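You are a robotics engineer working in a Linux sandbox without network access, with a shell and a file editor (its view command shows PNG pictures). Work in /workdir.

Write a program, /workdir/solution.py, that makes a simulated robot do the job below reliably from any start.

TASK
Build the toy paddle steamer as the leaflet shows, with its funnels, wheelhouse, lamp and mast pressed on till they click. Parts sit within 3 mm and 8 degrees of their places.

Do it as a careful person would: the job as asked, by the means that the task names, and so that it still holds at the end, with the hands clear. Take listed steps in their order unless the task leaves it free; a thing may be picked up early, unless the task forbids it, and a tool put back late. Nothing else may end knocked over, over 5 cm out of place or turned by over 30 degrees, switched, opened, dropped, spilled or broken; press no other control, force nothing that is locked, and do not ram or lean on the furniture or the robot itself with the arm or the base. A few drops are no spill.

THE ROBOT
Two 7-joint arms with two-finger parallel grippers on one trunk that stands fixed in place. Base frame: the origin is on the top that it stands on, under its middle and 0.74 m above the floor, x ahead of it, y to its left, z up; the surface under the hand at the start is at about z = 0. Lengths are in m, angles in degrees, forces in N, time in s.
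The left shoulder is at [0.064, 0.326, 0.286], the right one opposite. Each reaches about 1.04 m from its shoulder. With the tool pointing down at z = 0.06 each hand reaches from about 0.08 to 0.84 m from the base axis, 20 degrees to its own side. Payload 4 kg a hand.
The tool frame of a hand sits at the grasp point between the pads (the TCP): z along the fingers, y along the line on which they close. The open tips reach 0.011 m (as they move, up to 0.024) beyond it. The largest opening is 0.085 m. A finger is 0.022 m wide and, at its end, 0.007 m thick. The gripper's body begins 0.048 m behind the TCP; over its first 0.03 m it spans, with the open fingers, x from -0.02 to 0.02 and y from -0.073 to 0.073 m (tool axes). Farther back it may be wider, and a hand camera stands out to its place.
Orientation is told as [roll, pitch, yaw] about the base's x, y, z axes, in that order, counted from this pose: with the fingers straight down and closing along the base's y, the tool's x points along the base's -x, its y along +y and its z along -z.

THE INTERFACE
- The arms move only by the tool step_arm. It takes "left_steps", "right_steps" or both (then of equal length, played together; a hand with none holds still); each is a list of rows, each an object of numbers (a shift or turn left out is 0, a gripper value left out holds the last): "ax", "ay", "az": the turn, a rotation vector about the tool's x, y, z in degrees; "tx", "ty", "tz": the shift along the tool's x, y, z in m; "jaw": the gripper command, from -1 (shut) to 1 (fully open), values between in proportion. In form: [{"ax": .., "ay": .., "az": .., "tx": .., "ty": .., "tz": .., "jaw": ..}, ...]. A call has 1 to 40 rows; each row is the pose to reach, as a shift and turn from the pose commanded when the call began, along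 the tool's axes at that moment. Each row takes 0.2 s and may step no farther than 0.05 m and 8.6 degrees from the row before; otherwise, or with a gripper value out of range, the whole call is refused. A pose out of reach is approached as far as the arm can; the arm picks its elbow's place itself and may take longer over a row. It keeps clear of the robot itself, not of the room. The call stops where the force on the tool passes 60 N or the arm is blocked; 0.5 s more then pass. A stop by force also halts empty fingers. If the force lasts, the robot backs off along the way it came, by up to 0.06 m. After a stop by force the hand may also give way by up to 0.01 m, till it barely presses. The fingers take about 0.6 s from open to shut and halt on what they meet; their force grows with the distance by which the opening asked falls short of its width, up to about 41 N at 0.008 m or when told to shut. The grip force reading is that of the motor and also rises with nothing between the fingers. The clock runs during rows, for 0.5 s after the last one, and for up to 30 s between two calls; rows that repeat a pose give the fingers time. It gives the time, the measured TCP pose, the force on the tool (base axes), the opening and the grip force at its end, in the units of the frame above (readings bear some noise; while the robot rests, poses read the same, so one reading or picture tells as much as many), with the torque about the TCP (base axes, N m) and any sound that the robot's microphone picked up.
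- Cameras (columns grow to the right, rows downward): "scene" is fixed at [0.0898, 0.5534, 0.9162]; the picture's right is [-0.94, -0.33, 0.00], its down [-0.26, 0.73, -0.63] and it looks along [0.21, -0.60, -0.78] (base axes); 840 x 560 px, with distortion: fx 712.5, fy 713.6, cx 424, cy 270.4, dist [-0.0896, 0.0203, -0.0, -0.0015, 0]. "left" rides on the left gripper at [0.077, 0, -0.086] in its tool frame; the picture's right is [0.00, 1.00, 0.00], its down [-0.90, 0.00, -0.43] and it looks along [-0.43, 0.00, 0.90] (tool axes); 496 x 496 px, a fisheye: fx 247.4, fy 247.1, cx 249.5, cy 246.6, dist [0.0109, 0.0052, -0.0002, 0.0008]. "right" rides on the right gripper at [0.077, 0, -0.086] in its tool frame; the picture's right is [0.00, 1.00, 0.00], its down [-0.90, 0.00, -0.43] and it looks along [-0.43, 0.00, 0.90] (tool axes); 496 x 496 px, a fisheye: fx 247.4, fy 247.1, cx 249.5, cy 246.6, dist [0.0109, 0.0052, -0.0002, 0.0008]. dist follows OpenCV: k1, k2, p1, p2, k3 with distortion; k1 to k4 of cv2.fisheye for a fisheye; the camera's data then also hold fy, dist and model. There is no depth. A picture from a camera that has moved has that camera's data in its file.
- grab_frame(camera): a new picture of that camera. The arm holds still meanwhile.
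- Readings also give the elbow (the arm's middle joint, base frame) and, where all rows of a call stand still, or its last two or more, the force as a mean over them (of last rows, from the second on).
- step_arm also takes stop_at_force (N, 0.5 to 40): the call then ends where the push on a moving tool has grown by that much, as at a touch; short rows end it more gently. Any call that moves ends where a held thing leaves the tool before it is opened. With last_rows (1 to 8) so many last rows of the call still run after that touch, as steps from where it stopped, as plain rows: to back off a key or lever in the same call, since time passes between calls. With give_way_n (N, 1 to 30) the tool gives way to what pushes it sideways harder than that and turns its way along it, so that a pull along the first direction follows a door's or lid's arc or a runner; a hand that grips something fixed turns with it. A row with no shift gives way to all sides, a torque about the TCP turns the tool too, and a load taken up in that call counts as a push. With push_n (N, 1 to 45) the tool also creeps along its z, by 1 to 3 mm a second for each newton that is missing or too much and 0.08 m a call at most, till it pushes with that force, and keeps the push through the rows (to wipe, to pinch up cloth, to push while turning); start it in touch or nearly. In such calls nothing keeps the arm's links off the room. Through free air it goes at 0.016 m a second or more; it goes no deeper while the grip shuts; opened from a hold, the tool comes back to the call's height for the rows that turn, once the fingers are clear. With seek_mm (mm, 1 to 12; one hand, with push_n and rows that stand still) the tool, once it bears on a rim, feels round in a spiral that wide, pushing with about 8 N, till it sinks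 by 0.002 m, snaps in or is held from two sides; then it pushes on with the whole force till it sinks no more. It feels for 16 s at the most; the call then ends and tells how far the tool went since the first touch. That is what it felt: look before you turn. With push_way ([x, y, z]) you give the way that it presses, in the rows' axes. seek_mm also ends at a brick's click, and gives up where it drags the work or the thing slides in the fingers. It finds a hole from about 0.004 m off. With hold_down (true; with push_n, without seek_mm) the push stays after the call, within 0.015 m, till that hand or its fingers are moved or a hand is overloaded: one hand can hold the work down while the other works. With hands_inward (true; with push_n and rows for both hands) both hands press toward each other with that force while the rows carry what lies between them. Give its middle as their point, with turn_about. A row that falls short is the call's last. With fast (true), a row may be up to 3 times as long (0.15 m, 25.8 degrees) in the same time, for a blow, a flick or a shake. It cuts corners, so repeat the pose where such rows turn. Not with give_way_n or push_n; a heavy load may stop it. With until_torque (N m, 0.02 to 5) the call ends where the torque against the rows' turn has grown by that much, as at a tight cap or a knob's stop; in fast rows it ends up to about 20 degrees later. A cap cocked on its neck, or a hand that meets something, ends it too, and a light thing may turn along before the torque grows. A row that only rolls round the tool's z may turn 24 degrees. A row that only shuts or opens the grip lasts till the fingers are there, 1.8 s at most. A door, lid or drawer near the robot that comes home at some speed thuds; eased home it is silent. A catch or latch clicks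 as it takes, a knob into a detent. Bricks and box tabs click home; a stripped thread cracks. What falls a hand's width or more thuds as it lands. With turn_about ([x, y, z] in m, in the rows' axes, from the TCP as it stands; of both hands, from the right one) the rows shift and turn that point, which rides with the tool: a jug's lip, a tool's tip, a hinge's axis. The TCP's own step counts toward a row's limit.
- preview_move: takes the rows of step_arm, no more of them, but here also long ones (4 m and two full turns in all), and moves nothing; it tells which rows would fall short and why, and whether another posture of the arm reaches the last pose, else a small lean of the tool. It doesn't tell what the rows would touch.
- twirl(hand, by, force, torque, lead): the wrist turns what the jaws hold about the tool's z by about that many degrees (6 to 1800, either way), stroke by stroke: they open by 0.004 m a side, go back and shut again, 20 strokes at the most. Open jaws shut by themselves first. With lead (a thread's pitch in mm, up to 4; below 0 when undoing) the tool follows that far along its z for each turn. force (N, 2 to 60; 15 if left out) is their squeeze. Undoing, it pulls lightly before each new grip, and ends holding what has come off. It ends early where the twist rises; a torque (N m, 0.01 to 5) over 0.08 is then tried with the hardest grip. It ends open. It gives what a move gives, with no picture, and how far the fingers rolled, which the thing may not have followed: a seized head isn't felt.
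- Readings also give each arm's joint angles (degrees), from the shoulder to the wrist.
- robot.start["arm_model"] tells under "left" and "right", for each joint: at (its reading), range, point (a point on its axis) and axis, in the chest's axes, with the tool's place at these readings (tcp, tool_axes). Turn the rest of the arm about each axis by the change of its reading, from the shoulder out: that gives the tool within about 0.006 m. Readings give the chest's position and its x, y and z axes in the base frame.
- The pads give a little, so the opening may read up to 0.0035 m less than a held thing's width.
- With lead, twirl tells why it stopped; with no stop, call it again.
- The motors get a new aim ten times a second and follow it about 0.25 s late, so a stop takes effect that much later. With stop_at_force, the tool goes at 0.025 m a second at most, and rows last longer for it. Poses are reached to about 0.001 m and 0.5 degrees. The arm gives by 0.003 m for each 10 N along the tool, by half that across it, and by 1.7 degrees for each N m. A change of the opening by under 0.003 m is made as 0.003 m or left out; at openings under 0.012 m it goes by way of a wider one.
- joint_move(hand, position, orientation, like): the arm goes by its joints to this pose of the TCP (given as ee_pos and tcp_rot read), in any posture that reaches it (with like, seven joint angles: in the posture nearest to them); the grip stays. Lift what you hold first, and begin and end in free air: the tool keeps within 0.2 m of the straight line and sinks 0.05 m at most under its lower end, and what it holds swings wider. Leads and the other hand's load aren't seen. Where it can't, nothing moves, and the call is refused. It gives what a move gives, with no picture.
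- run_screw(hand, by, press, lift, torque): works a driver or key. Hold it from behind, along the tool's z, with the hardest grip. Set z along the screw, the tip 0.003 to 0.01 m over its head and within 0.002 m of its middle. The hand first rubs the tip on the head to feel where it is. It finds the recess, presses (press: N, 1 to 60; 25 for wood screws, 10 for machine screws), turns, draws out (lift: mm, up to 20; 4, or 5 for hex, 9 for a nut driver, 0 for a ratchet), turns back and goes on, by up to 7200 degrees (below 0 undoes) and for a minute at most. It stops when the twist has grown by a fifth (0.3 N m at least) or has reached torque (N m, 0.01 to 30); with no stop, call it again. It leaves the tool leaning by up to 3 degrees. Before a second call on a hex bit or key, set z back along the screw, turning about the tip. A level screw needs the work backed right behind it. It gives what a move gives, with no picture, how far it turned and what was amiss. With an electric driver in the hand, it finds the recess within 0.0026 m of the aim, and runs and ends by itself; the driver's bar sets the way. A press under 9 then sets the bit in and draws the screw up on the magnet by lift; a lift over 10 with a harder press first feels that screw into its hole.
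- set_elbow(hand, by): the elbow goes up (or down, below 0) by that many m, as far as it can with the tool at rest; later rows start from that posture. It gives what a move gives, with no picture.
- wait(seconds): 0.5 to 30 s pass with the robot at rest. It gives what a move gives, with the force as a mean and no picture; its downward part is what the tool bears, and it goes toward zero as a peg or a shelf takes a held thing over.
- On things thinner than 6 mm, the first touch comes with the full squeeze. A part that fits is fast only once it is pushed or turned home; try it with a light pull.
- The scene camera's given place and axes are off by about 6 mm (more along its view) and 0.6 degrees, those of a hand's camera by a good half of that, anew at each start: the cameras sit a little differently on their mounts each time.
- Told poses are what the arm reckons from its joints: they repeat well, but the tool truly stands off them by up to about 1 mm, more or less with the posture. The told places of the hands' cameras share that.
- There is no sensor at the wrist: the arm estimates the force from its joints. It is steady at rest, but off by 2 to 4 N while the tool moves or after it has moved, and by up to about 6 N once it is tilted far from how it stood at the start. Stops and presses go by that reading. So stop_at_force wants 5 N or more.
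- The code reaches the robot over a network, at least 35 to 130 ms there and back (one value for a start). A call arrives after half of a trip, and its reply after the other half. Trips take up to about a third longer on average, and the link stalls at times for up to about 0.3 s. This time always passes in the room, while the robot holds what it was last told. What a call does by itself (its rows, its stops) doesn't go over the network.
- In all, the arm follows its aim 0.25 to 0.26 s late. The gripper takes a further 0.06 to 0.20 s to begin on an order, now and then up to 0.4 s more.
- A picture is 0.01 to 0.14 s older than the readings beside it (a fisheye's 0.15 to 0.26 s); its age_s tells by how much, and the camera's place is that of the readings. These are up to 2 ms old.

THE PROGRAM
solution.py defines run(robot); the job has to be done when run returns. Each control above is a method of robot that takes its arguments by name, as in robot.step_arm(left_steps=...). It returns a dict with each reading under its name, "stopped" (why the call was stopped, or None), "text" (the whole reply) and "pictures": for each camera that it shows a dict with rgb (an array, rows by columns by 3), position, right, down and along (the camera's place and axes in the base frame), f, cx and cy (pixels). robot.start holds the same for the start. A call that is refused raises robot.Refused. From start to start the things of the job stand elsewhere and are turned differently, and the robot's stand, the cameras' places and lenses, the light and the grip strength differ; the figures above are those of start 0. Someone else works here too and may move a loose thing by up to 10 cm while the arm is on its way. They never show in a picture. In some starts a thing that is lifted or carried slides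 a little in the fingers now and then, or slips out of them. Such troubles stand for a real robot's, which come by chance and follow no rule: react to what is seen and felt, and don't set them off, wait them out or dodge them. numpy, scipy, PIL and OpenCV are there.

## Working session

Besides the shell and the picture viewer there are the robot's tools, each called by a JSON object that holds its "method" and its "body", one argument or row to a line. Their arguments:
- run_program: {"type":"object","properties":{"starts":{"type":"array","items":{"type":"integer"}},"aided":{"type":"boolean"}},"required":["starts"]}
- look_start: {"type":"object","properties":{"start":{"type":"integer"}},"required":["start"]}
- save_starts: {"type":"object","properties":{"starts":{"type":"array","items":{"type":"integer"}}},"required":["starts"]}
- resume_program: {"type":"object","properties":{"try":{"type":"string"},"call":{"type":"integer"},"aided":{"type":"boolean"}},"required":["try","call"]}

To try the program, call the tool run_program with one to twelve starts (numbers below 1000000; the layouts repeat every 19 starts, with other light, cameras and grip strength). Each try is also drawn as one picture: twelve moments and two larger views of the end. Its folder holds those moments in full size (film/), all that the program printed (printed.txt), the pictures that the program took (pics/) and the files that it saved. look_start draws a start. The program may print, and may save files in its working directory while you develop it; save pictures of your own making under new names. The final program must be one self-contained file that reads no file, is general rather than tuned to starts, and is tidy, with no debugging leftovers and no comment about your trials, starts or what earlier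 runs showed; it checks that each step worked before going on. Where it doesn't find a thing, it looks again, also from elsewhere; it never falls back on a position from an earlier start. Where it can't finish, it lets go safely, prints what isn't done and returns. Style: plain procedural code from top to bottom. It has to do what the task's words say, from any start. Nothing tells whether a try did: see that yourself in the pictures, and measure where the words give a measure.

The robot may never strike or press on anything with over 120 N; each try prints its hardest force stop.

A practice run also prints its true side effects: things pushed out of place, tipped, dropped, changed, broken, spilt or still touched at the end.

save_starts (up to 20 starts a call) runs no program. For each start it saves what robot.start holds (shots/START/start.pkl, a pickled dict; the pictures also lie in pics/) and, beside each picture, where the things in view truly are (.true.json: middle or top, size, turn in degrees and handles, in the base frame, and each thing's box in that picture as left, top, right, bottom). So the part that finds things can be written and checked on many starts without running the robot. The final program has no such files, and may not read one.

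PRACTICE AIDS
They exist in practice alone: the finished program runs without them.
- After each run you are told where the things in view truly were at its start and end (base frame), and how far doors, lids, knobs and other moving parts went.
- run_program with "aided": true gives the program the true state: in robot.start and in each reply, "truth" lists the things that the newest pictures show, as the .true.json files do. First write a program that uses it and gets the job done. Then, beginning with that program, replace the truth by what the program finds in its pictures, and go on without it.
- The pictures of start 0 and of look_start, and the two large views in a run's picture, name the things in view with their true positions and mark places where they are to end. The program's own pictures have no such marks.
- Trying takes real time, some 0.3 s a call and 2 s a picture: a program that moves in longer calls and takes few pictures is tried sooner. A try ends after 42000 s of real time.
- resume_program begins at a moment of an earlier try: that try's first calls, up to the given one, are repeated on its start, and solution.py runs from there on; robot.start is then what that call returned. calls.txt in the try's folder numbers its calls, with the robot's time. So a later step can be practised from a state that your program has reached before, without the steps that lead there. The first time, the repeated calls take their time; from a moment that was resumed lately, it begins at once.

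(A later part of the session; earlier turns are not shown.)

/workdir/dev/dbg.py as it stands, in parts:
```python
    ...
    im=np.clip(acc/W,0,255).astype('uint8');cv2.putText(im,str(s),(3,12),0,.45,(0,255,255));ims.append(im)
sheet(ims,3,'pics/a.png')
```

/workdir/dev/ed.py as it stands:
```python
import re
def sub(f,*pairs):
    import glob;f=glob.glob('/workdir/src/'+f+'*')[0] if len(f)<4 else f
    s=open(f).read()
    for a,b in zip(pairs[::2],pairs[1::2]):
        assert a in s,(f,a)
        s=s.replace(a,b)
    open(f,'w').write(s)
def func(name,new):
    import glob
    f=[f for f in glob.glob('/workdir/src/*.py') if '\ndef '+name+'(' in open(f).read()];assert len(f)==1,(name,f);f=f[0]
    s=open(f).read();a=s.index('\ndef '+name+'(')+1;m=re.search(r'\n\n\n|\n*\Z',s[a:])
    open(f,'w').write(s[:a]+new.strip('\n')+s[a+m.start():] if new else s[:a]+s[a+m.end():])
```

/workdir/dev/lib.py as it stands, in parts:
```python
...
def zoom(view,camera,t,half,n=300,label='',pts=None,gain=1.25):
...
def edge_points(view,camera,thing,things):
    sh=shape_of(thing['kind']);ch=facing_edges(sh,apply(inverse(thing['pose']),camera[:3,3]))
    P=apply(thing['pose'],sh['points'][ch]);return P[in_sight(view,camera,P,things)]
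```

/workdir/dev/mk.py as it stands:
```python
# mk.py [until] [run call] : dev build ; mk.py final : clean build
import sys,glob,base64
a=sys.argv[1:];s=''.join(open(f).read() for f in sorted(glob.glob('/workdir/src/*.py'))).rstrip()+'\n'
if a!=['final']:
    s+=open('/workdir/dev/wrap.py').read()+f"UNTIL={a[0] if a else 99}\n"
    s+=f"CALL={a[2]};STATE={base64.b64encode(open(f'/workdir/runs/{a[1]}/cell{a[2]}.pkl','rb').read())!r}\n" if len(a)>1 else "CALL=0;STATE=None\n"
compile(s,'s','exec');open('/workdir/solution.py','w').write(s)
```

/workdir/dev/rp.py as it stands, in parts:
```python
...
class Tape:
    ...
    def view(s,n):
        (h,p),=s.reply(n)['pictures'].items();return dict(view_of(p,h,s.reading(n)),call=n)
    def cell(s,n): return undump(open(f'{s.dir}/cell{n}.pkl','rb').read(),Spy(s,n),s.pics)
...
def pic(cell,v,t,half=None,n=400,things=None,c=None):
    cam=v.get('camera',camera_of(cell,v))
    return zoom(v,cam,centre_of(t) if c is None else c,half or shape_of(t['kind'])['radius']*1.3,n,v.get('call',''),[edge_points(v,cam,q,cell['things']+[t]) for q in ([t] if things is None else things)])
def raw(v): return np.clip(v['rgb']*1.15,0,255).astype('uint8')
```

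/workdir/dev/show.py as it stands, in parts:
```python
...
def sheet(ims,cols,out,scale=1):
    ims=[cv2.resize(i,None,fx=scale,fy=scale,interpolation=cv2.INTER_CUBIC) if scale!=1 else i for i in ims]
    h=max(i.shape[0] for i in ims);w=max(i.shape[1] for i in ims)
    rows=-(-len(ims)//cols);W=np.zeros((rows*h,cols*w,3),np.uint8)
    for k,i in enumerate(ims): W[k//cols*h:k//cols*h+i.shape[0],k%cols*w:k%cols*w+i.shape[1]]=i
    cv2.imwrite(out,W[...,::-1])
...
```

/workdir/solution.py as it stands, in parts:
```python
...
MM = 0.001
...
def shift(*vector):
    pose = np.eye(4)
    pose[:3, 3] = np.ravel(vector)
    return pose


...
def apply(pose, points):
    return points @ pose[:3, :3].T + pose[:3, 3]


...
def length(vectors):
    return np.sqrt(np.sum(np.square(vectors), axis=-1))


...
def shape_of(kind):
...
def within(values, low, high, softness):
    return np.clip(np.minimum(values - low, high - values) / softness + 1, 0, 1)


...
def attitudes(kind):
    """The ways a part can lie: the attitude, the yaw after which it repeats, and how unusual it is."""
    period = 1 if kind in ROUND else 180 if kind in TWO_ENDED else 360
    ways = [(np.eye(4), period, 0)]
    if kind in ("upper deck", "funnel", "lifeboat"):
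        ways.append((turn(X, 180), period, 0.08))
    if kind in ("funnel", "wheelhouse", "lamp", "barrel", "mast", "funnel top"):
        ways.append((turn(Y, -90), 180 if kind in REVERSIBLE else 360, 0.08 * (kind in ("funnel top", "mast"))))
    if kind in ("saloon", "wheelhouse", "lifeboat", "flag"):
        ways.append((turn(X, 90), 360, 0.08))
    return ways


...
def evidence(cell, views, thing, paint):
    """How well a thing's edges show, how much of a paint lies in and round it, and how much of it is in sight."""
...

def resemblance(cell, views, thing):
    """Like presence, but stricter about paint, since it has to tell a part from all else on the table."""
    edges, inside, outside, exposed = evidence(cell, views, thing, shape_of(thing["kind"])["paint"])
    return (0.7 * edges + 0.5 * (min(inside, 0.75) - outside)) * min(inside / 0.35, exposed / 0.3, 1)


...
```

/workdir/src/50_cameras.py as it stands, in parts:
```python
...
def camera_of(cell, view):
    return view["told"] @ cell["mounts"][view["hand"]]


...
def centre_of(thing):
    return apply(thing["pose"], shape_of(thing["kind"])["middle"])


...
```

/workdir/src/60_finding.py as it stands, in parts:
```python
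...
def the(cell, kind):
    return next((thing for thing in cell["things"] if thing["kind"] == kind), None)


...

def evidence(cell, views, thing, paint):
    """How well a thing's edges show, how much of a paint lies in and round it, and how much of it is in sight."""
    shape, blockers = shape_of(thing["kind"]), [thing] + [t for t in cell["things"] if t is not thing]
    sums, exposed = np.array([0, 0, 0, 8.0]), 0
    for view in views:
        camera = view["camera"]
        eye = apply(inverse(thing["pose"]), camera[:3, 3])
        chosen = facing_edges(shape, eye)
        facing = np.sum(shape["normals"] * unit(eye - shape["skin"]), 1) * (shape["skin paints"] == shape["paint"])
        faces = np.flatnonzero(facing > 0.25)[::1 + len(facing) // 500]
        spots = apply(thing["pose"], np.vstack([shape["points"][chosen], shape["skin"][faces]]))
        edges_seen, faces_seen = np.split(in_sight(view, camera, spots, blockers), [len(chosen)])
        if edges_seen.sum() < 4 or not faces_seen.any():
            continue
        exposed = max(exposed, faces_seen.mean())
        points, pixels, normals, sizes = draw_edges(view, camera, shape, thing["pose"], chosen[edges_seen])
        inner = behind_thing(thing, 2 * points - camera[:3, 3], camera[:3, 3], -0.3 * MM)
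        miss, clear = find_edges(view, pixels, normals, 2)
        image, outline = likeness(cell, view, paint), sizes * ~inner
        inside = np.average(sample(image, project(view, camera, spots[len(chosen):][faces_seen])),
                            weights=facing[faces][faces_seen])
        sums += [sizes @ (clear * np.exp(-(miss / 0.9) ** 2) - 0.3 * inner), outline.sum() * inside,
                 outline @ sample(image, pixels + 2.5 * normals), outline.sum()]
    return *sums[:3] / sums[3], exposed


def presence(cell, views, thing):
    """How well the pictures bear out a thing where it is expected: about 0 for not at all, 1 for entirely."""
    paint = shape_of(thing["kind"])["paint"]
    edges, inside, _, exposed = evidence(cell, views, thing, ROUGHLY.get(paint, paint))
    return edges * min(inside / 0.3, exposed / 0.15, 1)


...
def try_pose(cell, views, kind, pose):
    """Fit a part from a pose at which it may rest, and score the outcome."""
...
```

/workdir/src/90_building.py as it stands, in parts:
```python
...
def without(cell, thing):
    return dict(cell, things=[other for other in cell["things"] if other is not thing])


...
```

{"method": "resume_program", "body": {
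  "try": "012_start0",
  "call": 279
}}

```text
start 0: the program ran to its end; ended at 722 s after 68 calls; force stops 0; side effects: none; picture: runs/013_start0/film.png
truly, at the start (base frame, m): paddle wheel axle middle [0.271, 0.216, 0.037], turned 93.0 degrees; main deck middle [0.455, -0.025, 0.025], turned -90.0 degrees; boat saloon middle [0.25, -0.02, 0.022], turned -90.0 degrees; upper deck middle [0.231, -0.327, 0.018], turned 115.0 degrees; funnel top middle [0.465, 0.363, 0.006], turned 30.0 degrees; funnel top middle [0.383, -0.247, 0.015], turned -78.0 degrees; wheelhouse roof middle [0.219, 0.289, 0.014], turned -124.0 degrees; lifeboat middle [0.269, -0.144, 0.016], turned 53.0 degrees; lifebuoy ring middle [0.284, 0.103, 0.014], turned 102.0 degrees; lifebuoy ring middle [0.328, -0.199, 0.014], turned -55.0 degrees; cargo barrel middle [0.384, -0.379, 0.019], turned 125.0 degrees; boat flag middle [0.313, -0.328, 0.019], turned -86.0 degrees; boat funnel middle [0.41, 0.18, 0.021], turned -31.0 degrees; boat funnel middle [0.415, -0.199, 0.021], turned 114.0 degrees; boat wheelhouse middle [0.434, 0.238, 0.024], turned -168.0 degrees; boat lamp middle [0.491, 0.138, 0.017], turned 159.0 degrees
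truly, at the end (base frame, m): paddle wheel axle middle [0.356, -0.006, 0.041], turned 90.0 degrees; main deck middle [0.355, -0.025, 0.065], turned -91.0 degrees; boat saloon middle [0.357, -0.005, 0.072], turned -91.0 degrees; upper deck middle [0.356, -0.006, 0.094], turned -91.0 degrees; funnel top middle [0.357, 0.016, 0.137], turned -107.0 degrees; funnel top middle [0.356, -0.027, 0.137], turned -51.0 degrees; wheelhouse roof middle [0.356, -0.062, 0.125], turned 158.0 degrees; lifeboat middle [0.357, 0.05, 0.101], turned 90.0 degrees; lifebuoy ring middle [0.357, 0.086, 0.064], turned 0.0 degrees; lifebuoy ring middle [0.357, 0.087, 0.073], turned -176.0 degrees; cargo barrel middle [0.354, -0.103, 0.069], turned 48.0 degrees; boat flag middle [0.313, -0.327, 0.019], turned -86.0 degrees; boat funnel middle [0.356, 0.017, 0.117], turned -15.0 degrees; boat funnel middle [0.356, -0.027, 0.117], turned -121.0 degrees; boat wheelhouse middle [0.356, -0.062, 0.116], turned -91.0 degrees; boat lamp middle [0.356, -0.062, 0.139], turned -89.0 degrees
e ring [0.4 0.6 0.5] [-0.2 -0.9  0.8] [0.4, 0.85] off [ 1.8 -0.9 19.7] [-0.8  0.5 -0. ]
    319 677s/573 r fit_part 7 [358.5  93.7 103.5] F [ 1.  0. -0.] w27.6 el37
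    320 678s/579 r fit_part 4 [357.9  93.8  94.9] F [1. 0. 2.] w27.6 el37
    321 679s/583 r set_fingers 1 [357.9  93.5  94.2] F [ 0. -0.  1.] w32.3 el38
    322 681s/584 r rise 4 [358.2  93.5 144.3] F [ 0. -2. -0.] w32.3 el38
    323 682s/585 r look 0 [358.3  93.4 143.9] F [ 0. -2.  0.] w32.3 el39
    325 683s/587 r look 0 [358.4  93.4 144. ] F [-0. -2.  0.] w32.3 el39
  fit [324, 326] hull [-0.1  0.1  0. ] [0. 0. 0.] white ring [-0.1  0.2 -1.4] [ 0.1 -0.3  0.2] [0.86, 0.28] off [ 0.4  0.2 -1.4] [ 0.1 -0.3 -0. ]
STEP 15 barrel call 326
  plan barrel (1.14, 'right', 0.006, 7, 8) 3.2s
    327 693s/602 r travel 29 [ 386.9 -381.1   74.8] F [ 0. -1.  1.] w32.1 el10
    328 694s/603 r look 0 [ 387.1 -381.1   74.9] F [ 0. -1.  1.] w32.1 el9
  close 329 True 1.0 [ 383.5 -380.2   19. ] moved [-0.9 -0.5 -0. ] [ 0.  0. -0.]
  plan barrel (0.69, 'right', 0.006, 8, 8) 2.6s
    330 698s/611 r take 2 [ 385.5 -381.    64.6] F [ 0. -1.  2.] w32.1 el8
    331 700s/614 r take 6 [ 386.7 -381.2   39. ] F [-0.  1.  0.] w32.1 el8
    332 701s/617 r set_fingers 1 [ 386.7 -381.2   39. ] F [-0.  1.  0.] w20.9 el8
    333 702s/620 r rise 3 [ 386.1 -380.7   64. ] F [ 1. -1. -0.] w20.9 el8
    334 709s/631 r travel 27 [ 355.8 -106.5  107.1] F [ 1. -0.  1.] w20.9 el29
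    335 710s/633 r look 0 [ 355.7 -106.3  107.6] F [ 1. -0.  0.] w20.9 el29
    337 713s/640 l look_across 12 [453.6  40.6 124.1] F [-1.  1. -0.] w85.3 el137
    338 714s/642 r look 0 [ 355.7 -106.4  107.5] F [ 1. -0.  0.] w20.9 el29
  fit [336, 339] hull [-0.2  0.7  0. ] [-0.  -0.  -0.2] barrel [-0.1  0.6  0.7] [-0.3  0.5  0.3] [0.31, 0.55] off [-0.4  0.2 17.5] [-0.2 -0.4  0. ]
    340 717s/647 r fit_part 6 [ 355.5 -107.2   96.6] F [ 2. -1. -0.] w20.9 el27
    341 718s/650 r fit_part 3 [ 355.5 -106.9   89.1] F [ 1. -2.  0.] w20.9 el26
    342 719s/652 r set_fingers 1 [ 355.4 -107.    89. ] F [ 1. -2. -0.] w25.6 el26
    343 720s/653 r rise 4 [ 355.9 -106.5  139.1] F [ 0.  0. -0.] w25.6 el28
    344 721s/654 r look 0 [ 355.9 -106.5  139.3] F [ 0.  0. -0.] w25.6 el28
    346 722s/657 r look 0 [ 355.9 -106.5  139.2] F [ 0. -0. -0.] w25.6 el28
  fit [345, 347] hull [-0.  -0.1  0. ] [-0. -0. -0.] barrel [-0.3  0.2 -1. ] [ 0.2  0.  -0.1] [0.95, 0.37] off [-0.2  0.3 -1. ] [0.2 0.1 0. ]
STEP 16 mast call 347
  plan mast None 23.2s
  plan mast None 21.8s
Not done 16
```

```bash
cd /workdir && cat > /tmp/t.py <<'E'
exec(open('/workdir/dev/rp.py').read())
T=Tape('013_start0',347)
c=T.cell(347)
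m=the(c,'mast');print(m['pose'],m['score'],inverse(c['board']['pose'])@m['pose'])
for r in ('009_start0','010_start0'):
    print(r,glob.glob(f'/workdir/runs/{r}/cell*'))
T=Tape('009_start0',0)
V=[T.view(n) for n in sorted(T.pics)[:12]]
ims=[]
for v in V[6:]:
    cam=camera_of(c,v)
    ims.append(zoom(v,cam,np.array([.455,-.29,.045]),.075,450,v['call'],[edge_points(v,cam,m,[m])]))
sheet(ims,3,'pics/a.png')
E
OMP_NUM_THREADS=1 python /tmp/t.py
```

```text
[[ 0.  -1.  -0.1  0.5]
 [ 0.   0.1 -1.   0.2]
 [ 1.   0.   0.   0. ]
 [ 0.   0.   0.   1. ]] 0.74014393584504 [[ 0.  -1.  -0.1  0.2]
 [ 0.   0.1 -1.   0.2]
 [ 1.   0.   0.   0. ]
 [ 0.   0.   0.   1. ]]
009_start0 ['/workdir/runs/009_start0/cell27.pkl']
010_start0 ['/workdir/runs/010_start0/cell66.pkl', '/workdir/runs/010_start0/cell27.pkl', '/workdir/runs/010_start0/cell46.pkl']
```

View /workdir/pics/a.png

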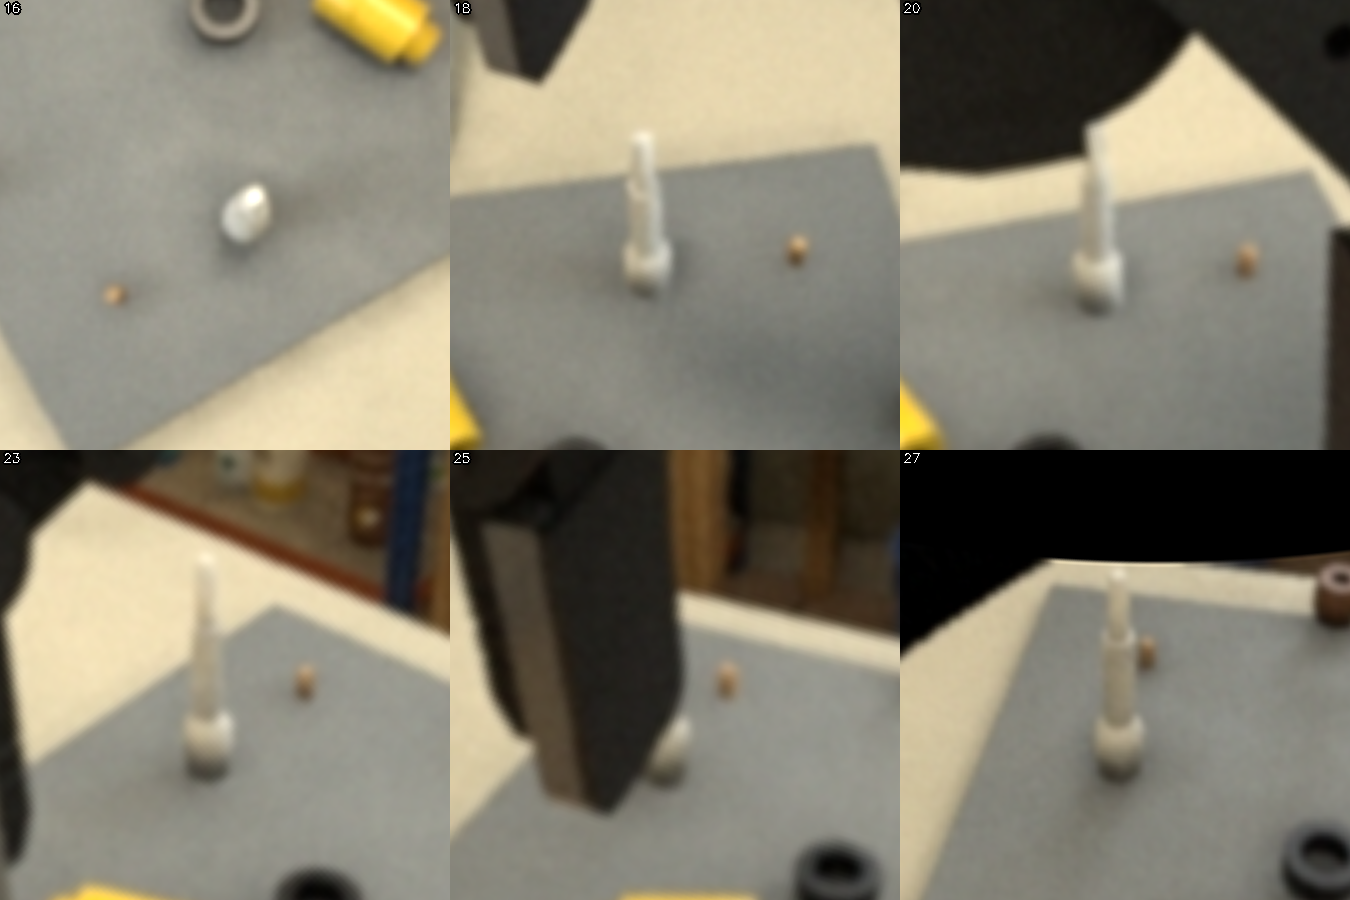

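```bash
cd /workdir && cat > /tmp/t.py <<'E'
exec(open('/workdir/dev/rp.py').read())
T=Tape('009_start0',27)
c=T.cell(27)
m=the(c,'mast');print(centre_of(m)*1e3,m['score'],(inverse(c['board']['pose'])@the(c,'leaflet')['pose'])[:3,3]*1e3)
V=[T.view(n) for n in sorted(T.pics)[:12]]
ims=[]
for v in V[:6]:
    cam=camera_of(c,v)
    ims.append(zoom(v,cam,centre_of(m),.1,450,v['call'],[edge_points(v,cam,q,[q]) for q in (m,the(c,'leaflet'),c['board'])]))
sheet(ims,3,'pics/a.png')
sheet([raw(v) for v in V],4,'pics/b.png')
E
OMP_NUM_THREADS=1 python /tmp/t.py
```

```text
[542.8 169.2   6.2] 0.74014393584504 [182.2  22.4   0. ]
```

View /workdir/pics/a.png

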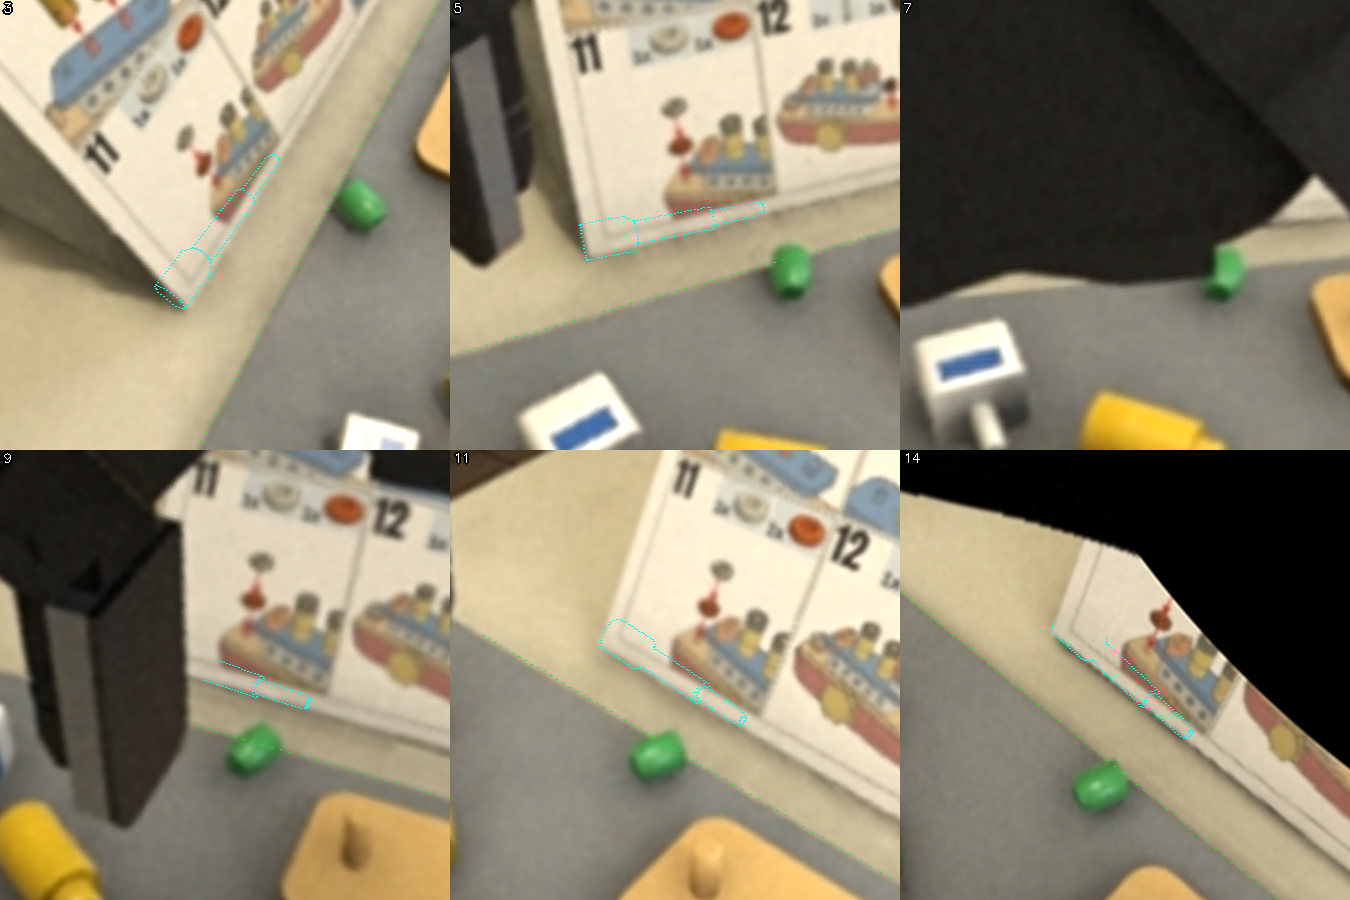

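View /workdir/pics/b.png

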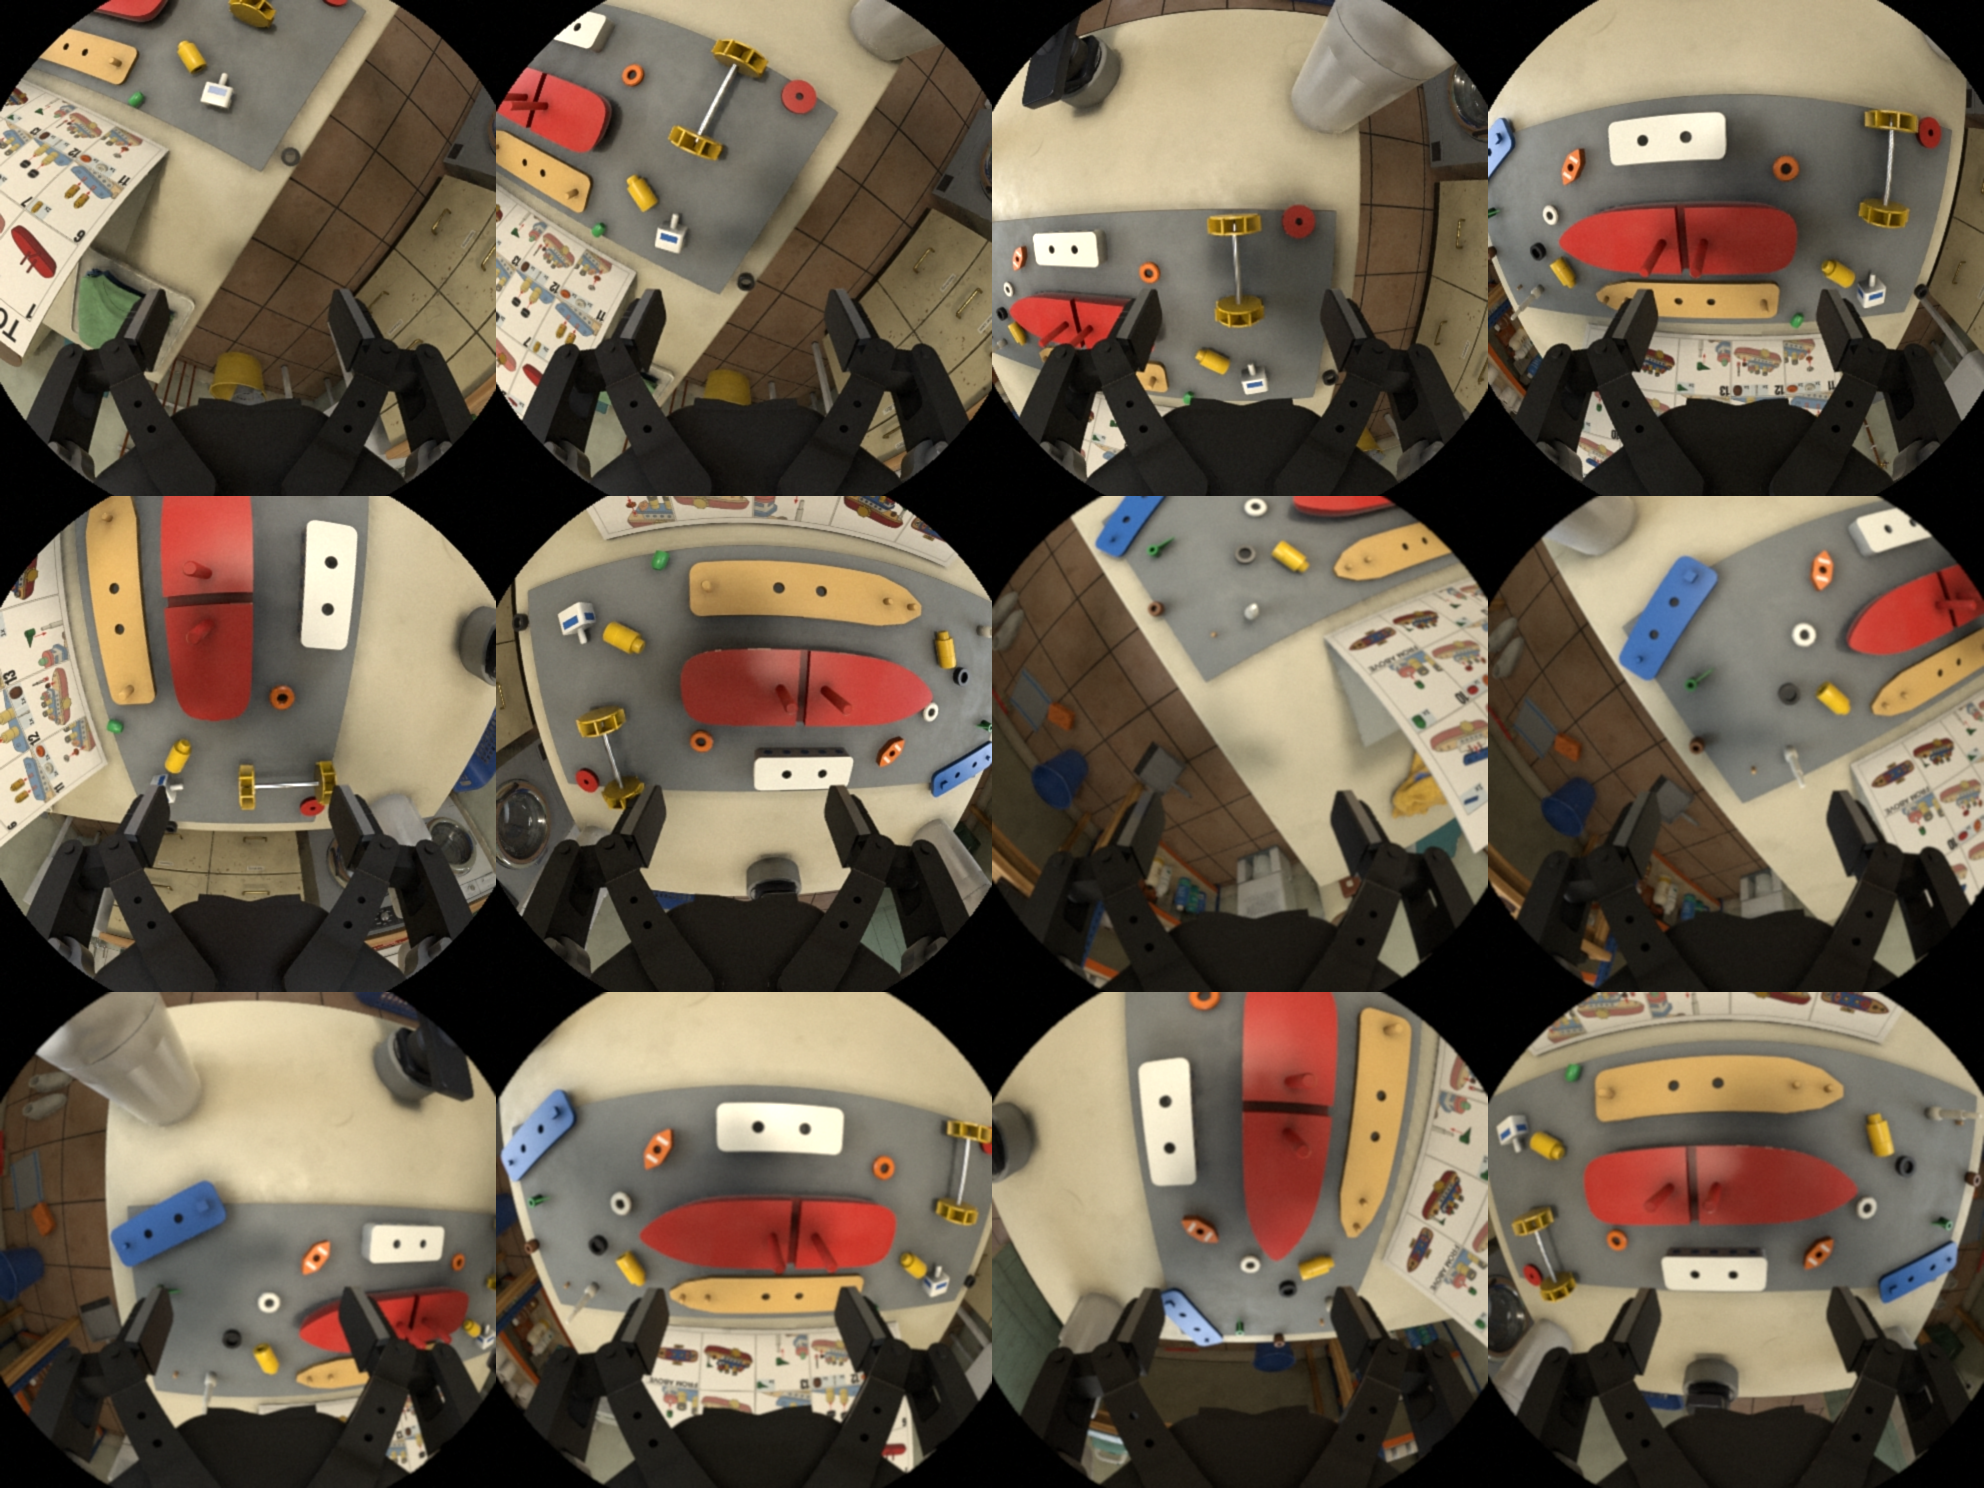

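```bash
cd /workdir && python - <<'E'
exec(open('dev/ed.py').read())
func('resemblance','''
def intrusion(cell, thing):
    """The share of a thing's surface that lies inside other things."""
    shape = shape_of(thing["kind"])
    skin = apply(thing["pose"], shape["skin"][::1 + len(shape["skin"]) // 150])
    inside = np.zeros(len(skin), bool)
    for other in cell["things"]:
        reach = shape["radius"] + shape_of(other["kind"])["radius"]
        if other is not thing and length(centre_of(other) - centre_of(thing)) < reach:
            points = apply(inverse(other["pose"]), skin)
            for planes in (piece["planes"] for piece in shape_of(other["kind"])["solids"]):
                inside |= (points @ planes[:, :3].T + planes[:, 3]).max(1) < other.get("halo", 0) - 2 * MM
    return inside.mean()


def resemblance(cell, views, thing):
    """Like presence, but stricter, since it has to tell a part from all else on the table."""
    edges, inside, outside, exposed = evidence(cell, views, thing, shape_of(thing["kind"])["paint"])
    return ((0.7 * edges + 0.5 * (min(inside, 0.75) - outside)) * min(inside / 0.35, exposed / 0.3, 1)
            * within(intrusion(cell, thing), 0, 0.12, 0.3))
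''')
sub('60','0.08 * (kind in ("funnel top", "mast"))))','{"funnel top": 0.08, "mast": 0.2}.get(kind, 0)))')
E
python dev/mk.py 99 013_start0 347 && cat >> solution.py <<'E'
PATCH="""
the(cell,'mast')['pose']=shift(.456,-.281,.009)
"""
E
```

```text
(no output)
```

{"method": "resume_program", "body": {
  "try": "013_start0",
  "call": 347
}}

```text
start 0: the program ran to its end; ended at 734 s after 6 calls; force stops 0; side effects: none; picture: runs/014_start0/film.png
truly, at the start (base frame, m): paddle wheel axle middle [0.271, 0.216, 0.037], turned 93.0 degrees; main deck middle [0.455, -0.025, 0.025], turned -90.0 degrees; boat saloon middle [0.25, -0.02, 0.022], turned -90.0 degrees; upper deck middle [0.231, -0.327, 0.018], turned 115.0 degrees; funnel top middle [0.465, 0.363, 0.006], turned 30.0 degrees; funnel top middle [0.383, -0.247, 0.015], turned -78.0 degrees; wheelhouse roof middle [0.219, 0.289, 0.014], turned -124.0 degrees; lifeboat middle [0.269, -0.144, 0.016], turned 53.0 degrees; lifebuoy ring middle [0.284, 0.103, 0.014], turned 102.0 degrees; lifebuoy ring middle [0.328, -0.199, 0.014], turned -55.0 degrees; cargo barrel middle [0.384, -0.379, 0.019], turned 125.0 degrees; boat flag middle [0.313, -0.328, 0.019], turned -86.0 degrees; boat funnel middle [0.41, 0.18, 0.021], turned -31.0 degrees; boat funnel middle [0.415, -0.199, 0.021], turned 114.0 degrees; boat wheelhouse middle [0.434, 0.238, 0.024], turned -168.0 degrees; boat lamp middle [0.491, 0.138, 0.017], turned 159.0 degrees
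truly, at the end (base frame, m): paddle wheel axle middle [0.356, -0.006, 0.041], turned 90.0 degrees; main deck middle [0.355, -0.025, 0.065], turned -91.0 degrees; boat saloon middle [0.357, -0.005, 0.072], turned -91.0 degrees; upper deck middle [0.356, -0.006, 0.094], turned -91.0 degrees; funnel top middle [0.357, 0.016, 0.137], turned -107.0 degrees; funnel top middle [0.356, -0.027, 0.137], turned -51.0 degrees; wheelhouse roof middle [0.356, -0.062, 0.125], turned 158.0 degrees; lifeboat middle [0.357, 0.05, 0.101], turned 90.0 degrees; lifebuoy ring middle [0.357, 0.086, 0.064], turned 0.0 degrees; lifebuoy ring middle [0.357, 0.087, 0.073], turned -176.0 degrees; cargo barrel middle [0.354, -0.103, 0.069], turned 48.0 degrees; boat flag middle [0.313, -0.327, 0.019], turned -86.0 degrees; boat funnel middle [0.356, 0.017, 0.117], turned -15.0 degrees; boat funnel middle [0.356, -0.027, 0.117], turned -121.0 degrees; boat wheelhouse middle [0.356, -0.062, 0.116], turned -91.0 degrees; boat lamp middle [0.356, -0.062, 0.139], turned -89.0 degrees
STEP 16 mast call 347
  plan mast (1.08, 'right', 0.006, 0, 0) 1.1s
    348 729s/210 r travel 23 [ 456.  -281.2  136.3] F [-0.  0. -1.] w21.6 el2
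    349 730s/212 r look 0 [ 456.  -281.1  136.4] F [-0.  0. -1.] w21.6 el2
  close 350 False 0.74 [ 456. -281.   50.] moved [0. 0. 0.] [0. 0. 0.]
  plan mast (0.58, 'right', 0.006, 0, 0) 0.9s
    351 732s/217 r travel 4 [ 456.  -281.1  136.4] F [-0. -0. -1.] w21.6 el2
    352 734s/218 r look 0 [ 456.  -281.1  136.4] F [-0. -0. -1.] w21.6 el2
  close 353 False 0.74 [ 456. -281.   50.] moved [0. 0. 0.] [0. 0. 0.]
Not done 16
```

```bash
cd /workdir && cat > /tmp/t.py <<'E'
exec(open('/workdir/dev/rp.py').read())
T=Tape('014_start0',347)
c=T.cell(347)
m=the(c,'mast');v=T.view(350)
rest=without(c,m)
f=try_pose(rest,[v],'mast',m['pose']);print(centre_of(f)*1e3,f['score'],evidence(rest,[v],f,'pale'),evidence(rest,[v],f,'white'))
sheet([raw(v),pic(c,v,m,n=496),pic(c,v,f,n=496)],3,'pics/a.png')
E
OMP_NUM_THREADS=1 python /tmp/t.py
```

```text
[ 454.3 -281.5   50. ] 0.3269839676401043 (np.float64(0.3506197108432551), np.float64(0.9464561019516132), np.float64(0.9464561019516134), np.float64(0.8272727272727273)) (np.float64(0.3506197108432551), np.float64(0.30449145988741694), np.float64(0.043650690463257015), np.float64(0.8272727272727273))
```

View /workdir/pics/a.png

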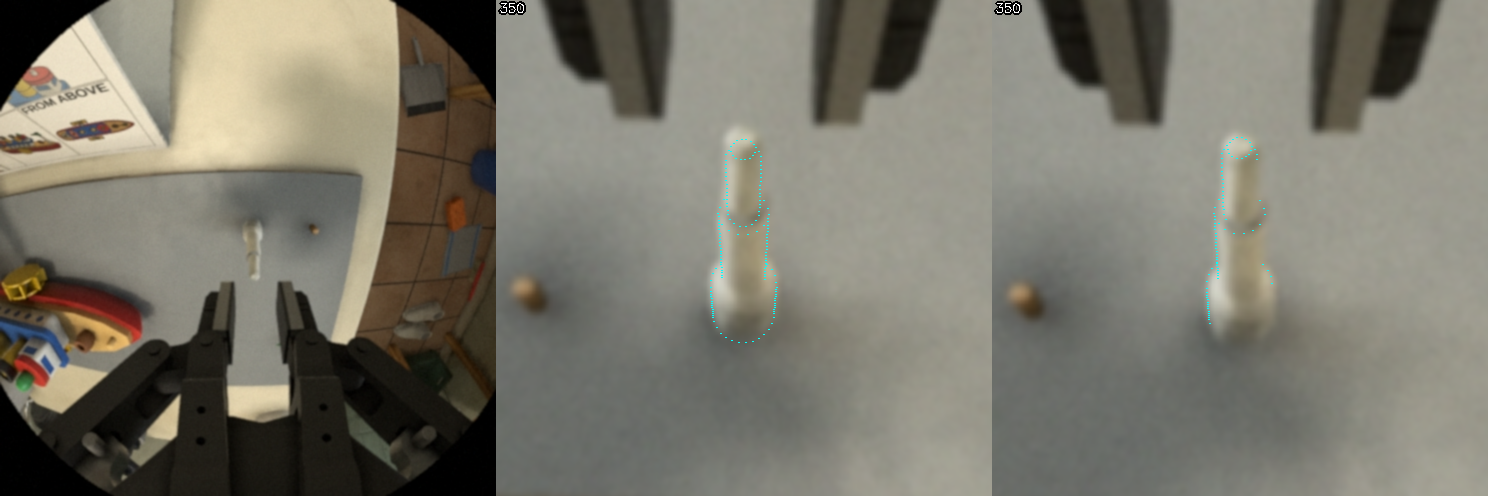

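```bash
cd /workdir && python - <<'E'
exec(open('dev/ed.py').read())
sub('60','def evidence(cell, views, thing, paint):','def evidence(cell, views, thing, paint, keenness):',
'sizes @ (clear * np.exp(-(miss / 0.9) ** 2) - 0.3 * inner), outline.sum() * inside,\n                 outline @',
'sizes @ (np.minimum(keenness * clear, 1) * np.exp(-(miss / 0.9) ** 2) - 0.3 * inner),\n                 outline.sum() * inside, outline @',
'ROUGHLY.get(paint, paint))','ROUGHLY.get(paint, paint), 2.5)','thing, shape_of(thing["kind"])["paint"])\n    return ((0.7','thing, shape_of(thing["kind"])["paint"], 1)\n    return ((0.7')
E
export OMP_NUM_THREADS=1
(python dev/det1.py 0 1 2 3 4 5 6 7 8 9 > /tmp/d1.txt 2>&1; python -u dev/plan0.py 0 1 2 3 4 5 6 7 8 9 > /tmp/p1.txt 2>&1) &
(python dev/det1.py 10 11 12 13 14 15 16 17 18 > /tmp/d2.txt 2>&1; python -u dev/plan0.py 10 11 12 13 14 15 16 17 18 > /tmp/p2.txt 2>&1) &
wait; cat /tmp/d1.txt /tmp/d2.txt /tmp/p1.txt /tmp/p2.txt
```

```text
Still running in the background as job /tmp/bash_jobs.1000/9100f5e39fdb (pid 3926).
```

```bash
cat /tmp/bash_jobs.1000/9100f5e39fdb/stdout | grep -v START | sed -e 's/hull [0-9/]* //' | cut -c1-220
```

```text
  main 91/66 salo 96/55 uppe 114/53 axle 100/34 funn 116/29 funn 96/29 life 133/57 oran 108/0 whee 118/50 whit 99/0 roof 108/0 lamp 97/55 flag 84/60 barr 100/26 funn 96/16 funn 86/39 mast 61/15  64
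  main 73/65 salo 72/56 uppe 122/62 axle 98/41 funn 125/21 funn 107/43 life 137/47 oran 104/49 whee 112/32 whit 101/7 roof 111/0 lamp 102/76 flag 96/83 barr 117/22 funn 114/20 funn 80/40 mast 82/32  64
  BAD funnel top [  2.1 -12.4   0. ] 0.68
  main 78/67 salo 91/51 uppe 118/54 axle 97/45 funn 102/26 funn 94/26 life 130/54 oran 106/0 whee 114/18 whit 102/9 roof 105/0 lamp 84/65 flag 99/71 barr 103/20 funn 86/4 funn 68/23 mast 75/37  61
  main 106/65 salo 88/54 uppe 117/64 axle 97/26 funn 107/30 funn 101/30 life 139/45 oran 111/49 whee 103/18 whit 101/13 roof 117/0 lamp 104/71 flag 103/67 barr 120/31 funn 103/21 funn 99/37 mast 80/23  59
  BAD funnel top [1.2 6.3 0. ] 0.82
  main 82/65 salo 81/55 uppe 123/71 axle 87/34 funn 114/24 funn 101/26 life 135/44 oran 105/46 whee 126/47 whit 99/6 roof 110/0 lamp 105/70 flag 109/68 barr 110/10 funn 101/36 funn 82/36 mast 82/33  49
  BAD wheelhouse [ 6.4 -8.   0. ] 0.59
  main 75/65 salo 93/53 uppe 116/55 axle 96/39 funn 102/22 funn 101/37 life 134/49 oran 104/0 whee 59/24 whit 102/12 roof 103/0 lamp 90/61 flag 89/59 barr 121/28 funn 92/5 funn 67/23 mast 74/57  54
  BAD hull [18.4  0.   0. ] 1.09
  BAD wheelhouse [  13.7 -100.4    0. ] 0.72
  BAD mast [18.  0.  0.] 0.57
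  main 101/66 salo 92/53 uppe 120/61 axle 99/53 funn 113/24 funn 93/24 life 115/47 oran 106/0 whee 72/13 whit 99/34 roof 113/0 lamp 100/63 flag 80/57 barr 94/21 funn 104/27 funn 68/36 mast 57/48  54
  BAD wheelhouse [ 0.6  0.  12.8] 1.14
  main 86/63 salo 96/56 uppe 126/63 axle 100/31 funn 105/25 funn 101/26 life 133/50 oran 110/0 whee 114/38 whit 98/27 roof 103/0 lamp 101/66 flag 89/69 barr 123/31 funn 93/38 funn 90/38 mast 84/29  50
  main 78/66 salo 89/49 uppe 119/60 axle 101/33 funn 106/11 funn 98/17 life 121/49 oran 99/0 whee 110/55 whit 100/19 roof 111/0 lamp 96/74 flag 91/73 barr 110/14 funn 82/30 funn 78/30 mast 75/17  48
  main 69/66 salo 98/55 uppe 118/60 axle 100/40 funn 98/29 funn 98/29 life 127/42 oran 107/0 whee 128/52 whit 99/0 roof 112/28 lamp 99/66 flag 94/66 barr 116/22 funn 101/3 funn 71/20 mast 61/30  44
  main 90/66 salo 87/58 uppe 127/50 axle 99/40 funn 105/31 funn 103/31 life 128/51 oran 100/0 whee 98/44 whit 102/9 roof 94/0 lamp 105/65 flag 106/69 barr 117/27 funn 109/5 funn 84/35 mast 80/42  67
  main 95/68 salo 55/53 uppe 126/72 axle 94/43 funn 101/23 funn 98/20 life 122/41 oran 112/0 whee 124/41 whit 99/15 roof 104/0 lamp 93/69 flag 99/69 barr 123/14 funn 84/6 funn 71/27 mast 83/28  69
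  main 63/66 salo 98/52 uppe 133/64 axle 84/28 funn 107/25 funn 106/32 life 135/56 oran 108/0 whee 105/60 whit 101/17 roof 117/0 lamp 107/71 flag 106/69 barr 120/29 funn 89/5 funn 82/12 mast 79/35  61
  main 99/66 salo 96/51 uppe 119/53 axle 92/36 funn 106/8 funn 101/41 life 130/45 oran 105/47 whee 121/53 whit 98/14 roof 109/0 lamp 102/68 flag 108/74 barr 118/22 funn 106/2 funn 100/11 mast 81/38  54
  main 90/64 salo 91/57 uppe 127/74 axle 97/31 funn 102/44 funn 97/25 life 136/52 oran 107/0 whee 113/37 whit 102/15 roof 106/0 lamp 90/73 flag 101/72 barr 110/6 funn 94/19 funn 86/39 mast 75/34  49
  main 89/63 salo 85/53 uppe 124/61 axle 98/42 funn 107/35 funn 107/35 life 126/45 oran 100/0 whee 114/41 whit 103/16 roof 109/0 lamp 95/65 flag 97/81 barr 119/9 funn 95/2 funn 87/26 mast 77/38  47
  BAD funnel top [ 1.6 18.   0. ] 0.8
  main 102/66 salo 102/53 uppe 124/59 axle 101/38 funn 108/40 funn 107/30 life 124/54 oran 108/0 whee 109/59 whit 100/14 roof 114/0 lamp 102/68 flag 100/66 barr 113/18 funn 89/6 funn 80/45 mast 74/45  52
  main 71/68 salo 105/52 uppe 127/59 axle 91/31 funn 111/31 funn 107/23 life 117/42 oran 101/0 whee 117/50 whit 95/17 roof 111/0 lamp 109/73 flag 98/70 barr 106/31 funn 97/18 funn 80/18 mast 69/30  50
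  main 69/66 salo 94/53 uppe 116/45 axle 89/32 funn 117/26 funn 107/37 life 136/57 oran 112/43 whee 121/54 whit 99/28 roof 112/0 lamp 102/74 flag 97/76 barr 75/15 funn 89/5 funn 83/26 mast 75/40  48
0: axle l1.6 main r2.9 salo r1.7 uppe l3.2 funn l2.8 funn r3.0 funn r1.8 funn l1.8 whee r3.5 roof l2.6 life l1.8 lamp r4.3 oran l2.4 whit r2.6 barr r1.1 mast r1.1 flag r1.5  58
1: axle l1.7 main r2.9 salo r1.7 uppe l3.8 funn l2.8 funn r1.2 funn l2.1 funn r2.4 whee l3.9 roof l2.7 life r1.8 lamp l7.8 oran l2.2 whit r2.3 barr r1.5 mast r1.1 flag r1.5  53
2: axle l1.5 main r2.8 salo r1.6 uppe l3.8 funn l3.1 funn r3.5 funn r1.9 funn l1.9 whee l4.6 roof l2.2 life l2.1 lamp r4.4 oran l2.5 whit l2.4 barr r1.5 mast r0.9 flag r1.7  65
3: axle l1.6 main r2.9 salo r1.7 uppe l3.2 funn l2.9 funn l3.4 funn r2.0 funn l1.8 whee NONE roof l2.2 life r1.8 lamp l4.6 oran l2.4 whit r2.6 barr r1.3 mast r1.1 flag r1.6  53
4: axle l1.9 main r2.9 salo r1.7 uppe l3.0 funn l3.3 funn r2.7 funn l1.7 funn r1.8 whee r3.7 roof l2.6 life r1.8 lamp NONE oran l2.4 whit r2.6 barr r1.4 mast r1.1 flag r1.8  49
5: axle l1.5 main r2.8 salo r1.7 uppe l3.0 funn l4.2 funn r3.0 funn l2.4 funn r2.0 whee NONE roof l2.2 life r2.0 lamp r5.9 oran l2.3 whit r2.6 barr r1.1 mast r0.9 flag r2.4  62
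6: axle l1.5 main r2.8 salo r1.1 uppe NONE funn l1.1 funn r4.1 funn l2.7 funn r1.9 whee l1.9 roof l2.2 life r1.9 lamp r4.2 oran l2.4 whit r2.9 barr r1.1 mast r0.9 flag r1.2  53
7: axle l1.6 main r2.9 salo r1.7 uppe l3.0 funn r4.4 funn r4.3 funn l1.8 funn r2.6 whee r3.6 roof l2.4 life r1.8 lamp l4.5 oran l2.4 whit r2.6 barr r1.2 mast r1.1 flag r1.4  55
8: axle l1.8 main r2.8 salo r1.6 uppe l3.1 funn l2.9 funn r3.1 funn l1.8 funn r2.1 whee l3.5 roof l2.7 life r1.9 lamp NONE oran l2.6 whit l2.4 barr r1.1 mast r0.9 flag r1.5  55
9: axle l1.5 main r2.8 salo l1.6 uppe l3.5 funn r4.0 funn r3.5 funn l2.3 funn r1.5 whee r4.4 roof l2.6 life r1.6 lamp l5.2 oran l2.5 whit r2.9 barr r1.2 mast r0.9 flag r1.8  54
10: axle l1.5 main r2.8 salo r3.5 uppe l3.1 funn l4.0 funn r2.5 funn r1.8 funn l2.4 whee NONE roof l2.4 life r1.9 lamp r4.5 oran l2.5 whit r2.6 barr r1.9 mast r0.9 flag r2.8  82
11: axle l1.8 main r2.4 salo r1.6 uppe l2.9 funn r3.1 funn l3.6 funn l2.4 funn r3.4 whee r4.3 roof l2.3 life r1.9 lamp l5.3 oran l2.6 whit l2.1 barr r2.1 mast r0.9 flag r1.5  58
12: axle l1.6 main r2.8 salo r1.6 uppe l2.5 funn l3.3 funn l4.3 funn l1.6 funn r2.2 whee l3.7 roof l2.5 life l1.6 lamp r5.1 oran l2.5 whit r2.6 barr r1.4 mast r0.9 flag r1.7  74
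13: axle l1.5 main r2.8 salo l1.1 uppe l3.1 funn l3.1 funn r3.1 funn r1.6 funn l2.4 whee r4.4 roof l2.3 life r1.9 lamp r6.2 oran l2.8 whit r2.9 barr r1.3 mast r0.9 flag r2.4  48
14: axle l1.5 main r2.9 salo r1.7 uppe l2.7 funn l2.6 funn r2.6 funn r1.8 funn l1.9 whee l3.7 roof l2.3 life r1.7 lamp r4.4 oran l2.7 whit r2.6 barr r1.9 mast r1.1 flag r2.0  68
15: axle l1.7 main r2.8 salo r1.6 uppe l3.0 funn l3.5 funn r2.9 funn l1.6 funn r2.5 whee l3.9 roof l2.2 life l1.9 lamp r4.4 oran l2.7 whit r2.5 barr r1.2 mast r0.9 flag r3.0  63
16: axle l1.5 main r2.8 salo r1.6 uppe l2.7 funn l3.2 funn r3.4 funn r1.8 funn l3.4 whee l3.7 roof l2.5 life r1.9 lamp l5.6 oran l2.4 whit r2.9 barr r2.1 mast r0.9 flag r1.2  64
17: axle l1.5 main r2.8 salo l3.1 uppe l3.0 funn l2.6 funn r1.0 funn l1.7 funn r1.5 whee l3.9 roof l2.3 life r1.9 lamp r5.6 oran l2.3 whit r2.6 barr r1.3 mast r0.9 flag r1.8  52
18: axle r2.0 main r2.8 salo r1.6 uppe l3.8 funn r3.3 funn r1.0 funn l2.2 funn r1.6 whee r4.1 roof l2.6 life r2.0 lamp r5.9 oran l2.5 whit r2.6 barr r3.9 mast r0.9 flag r2.3  60
```

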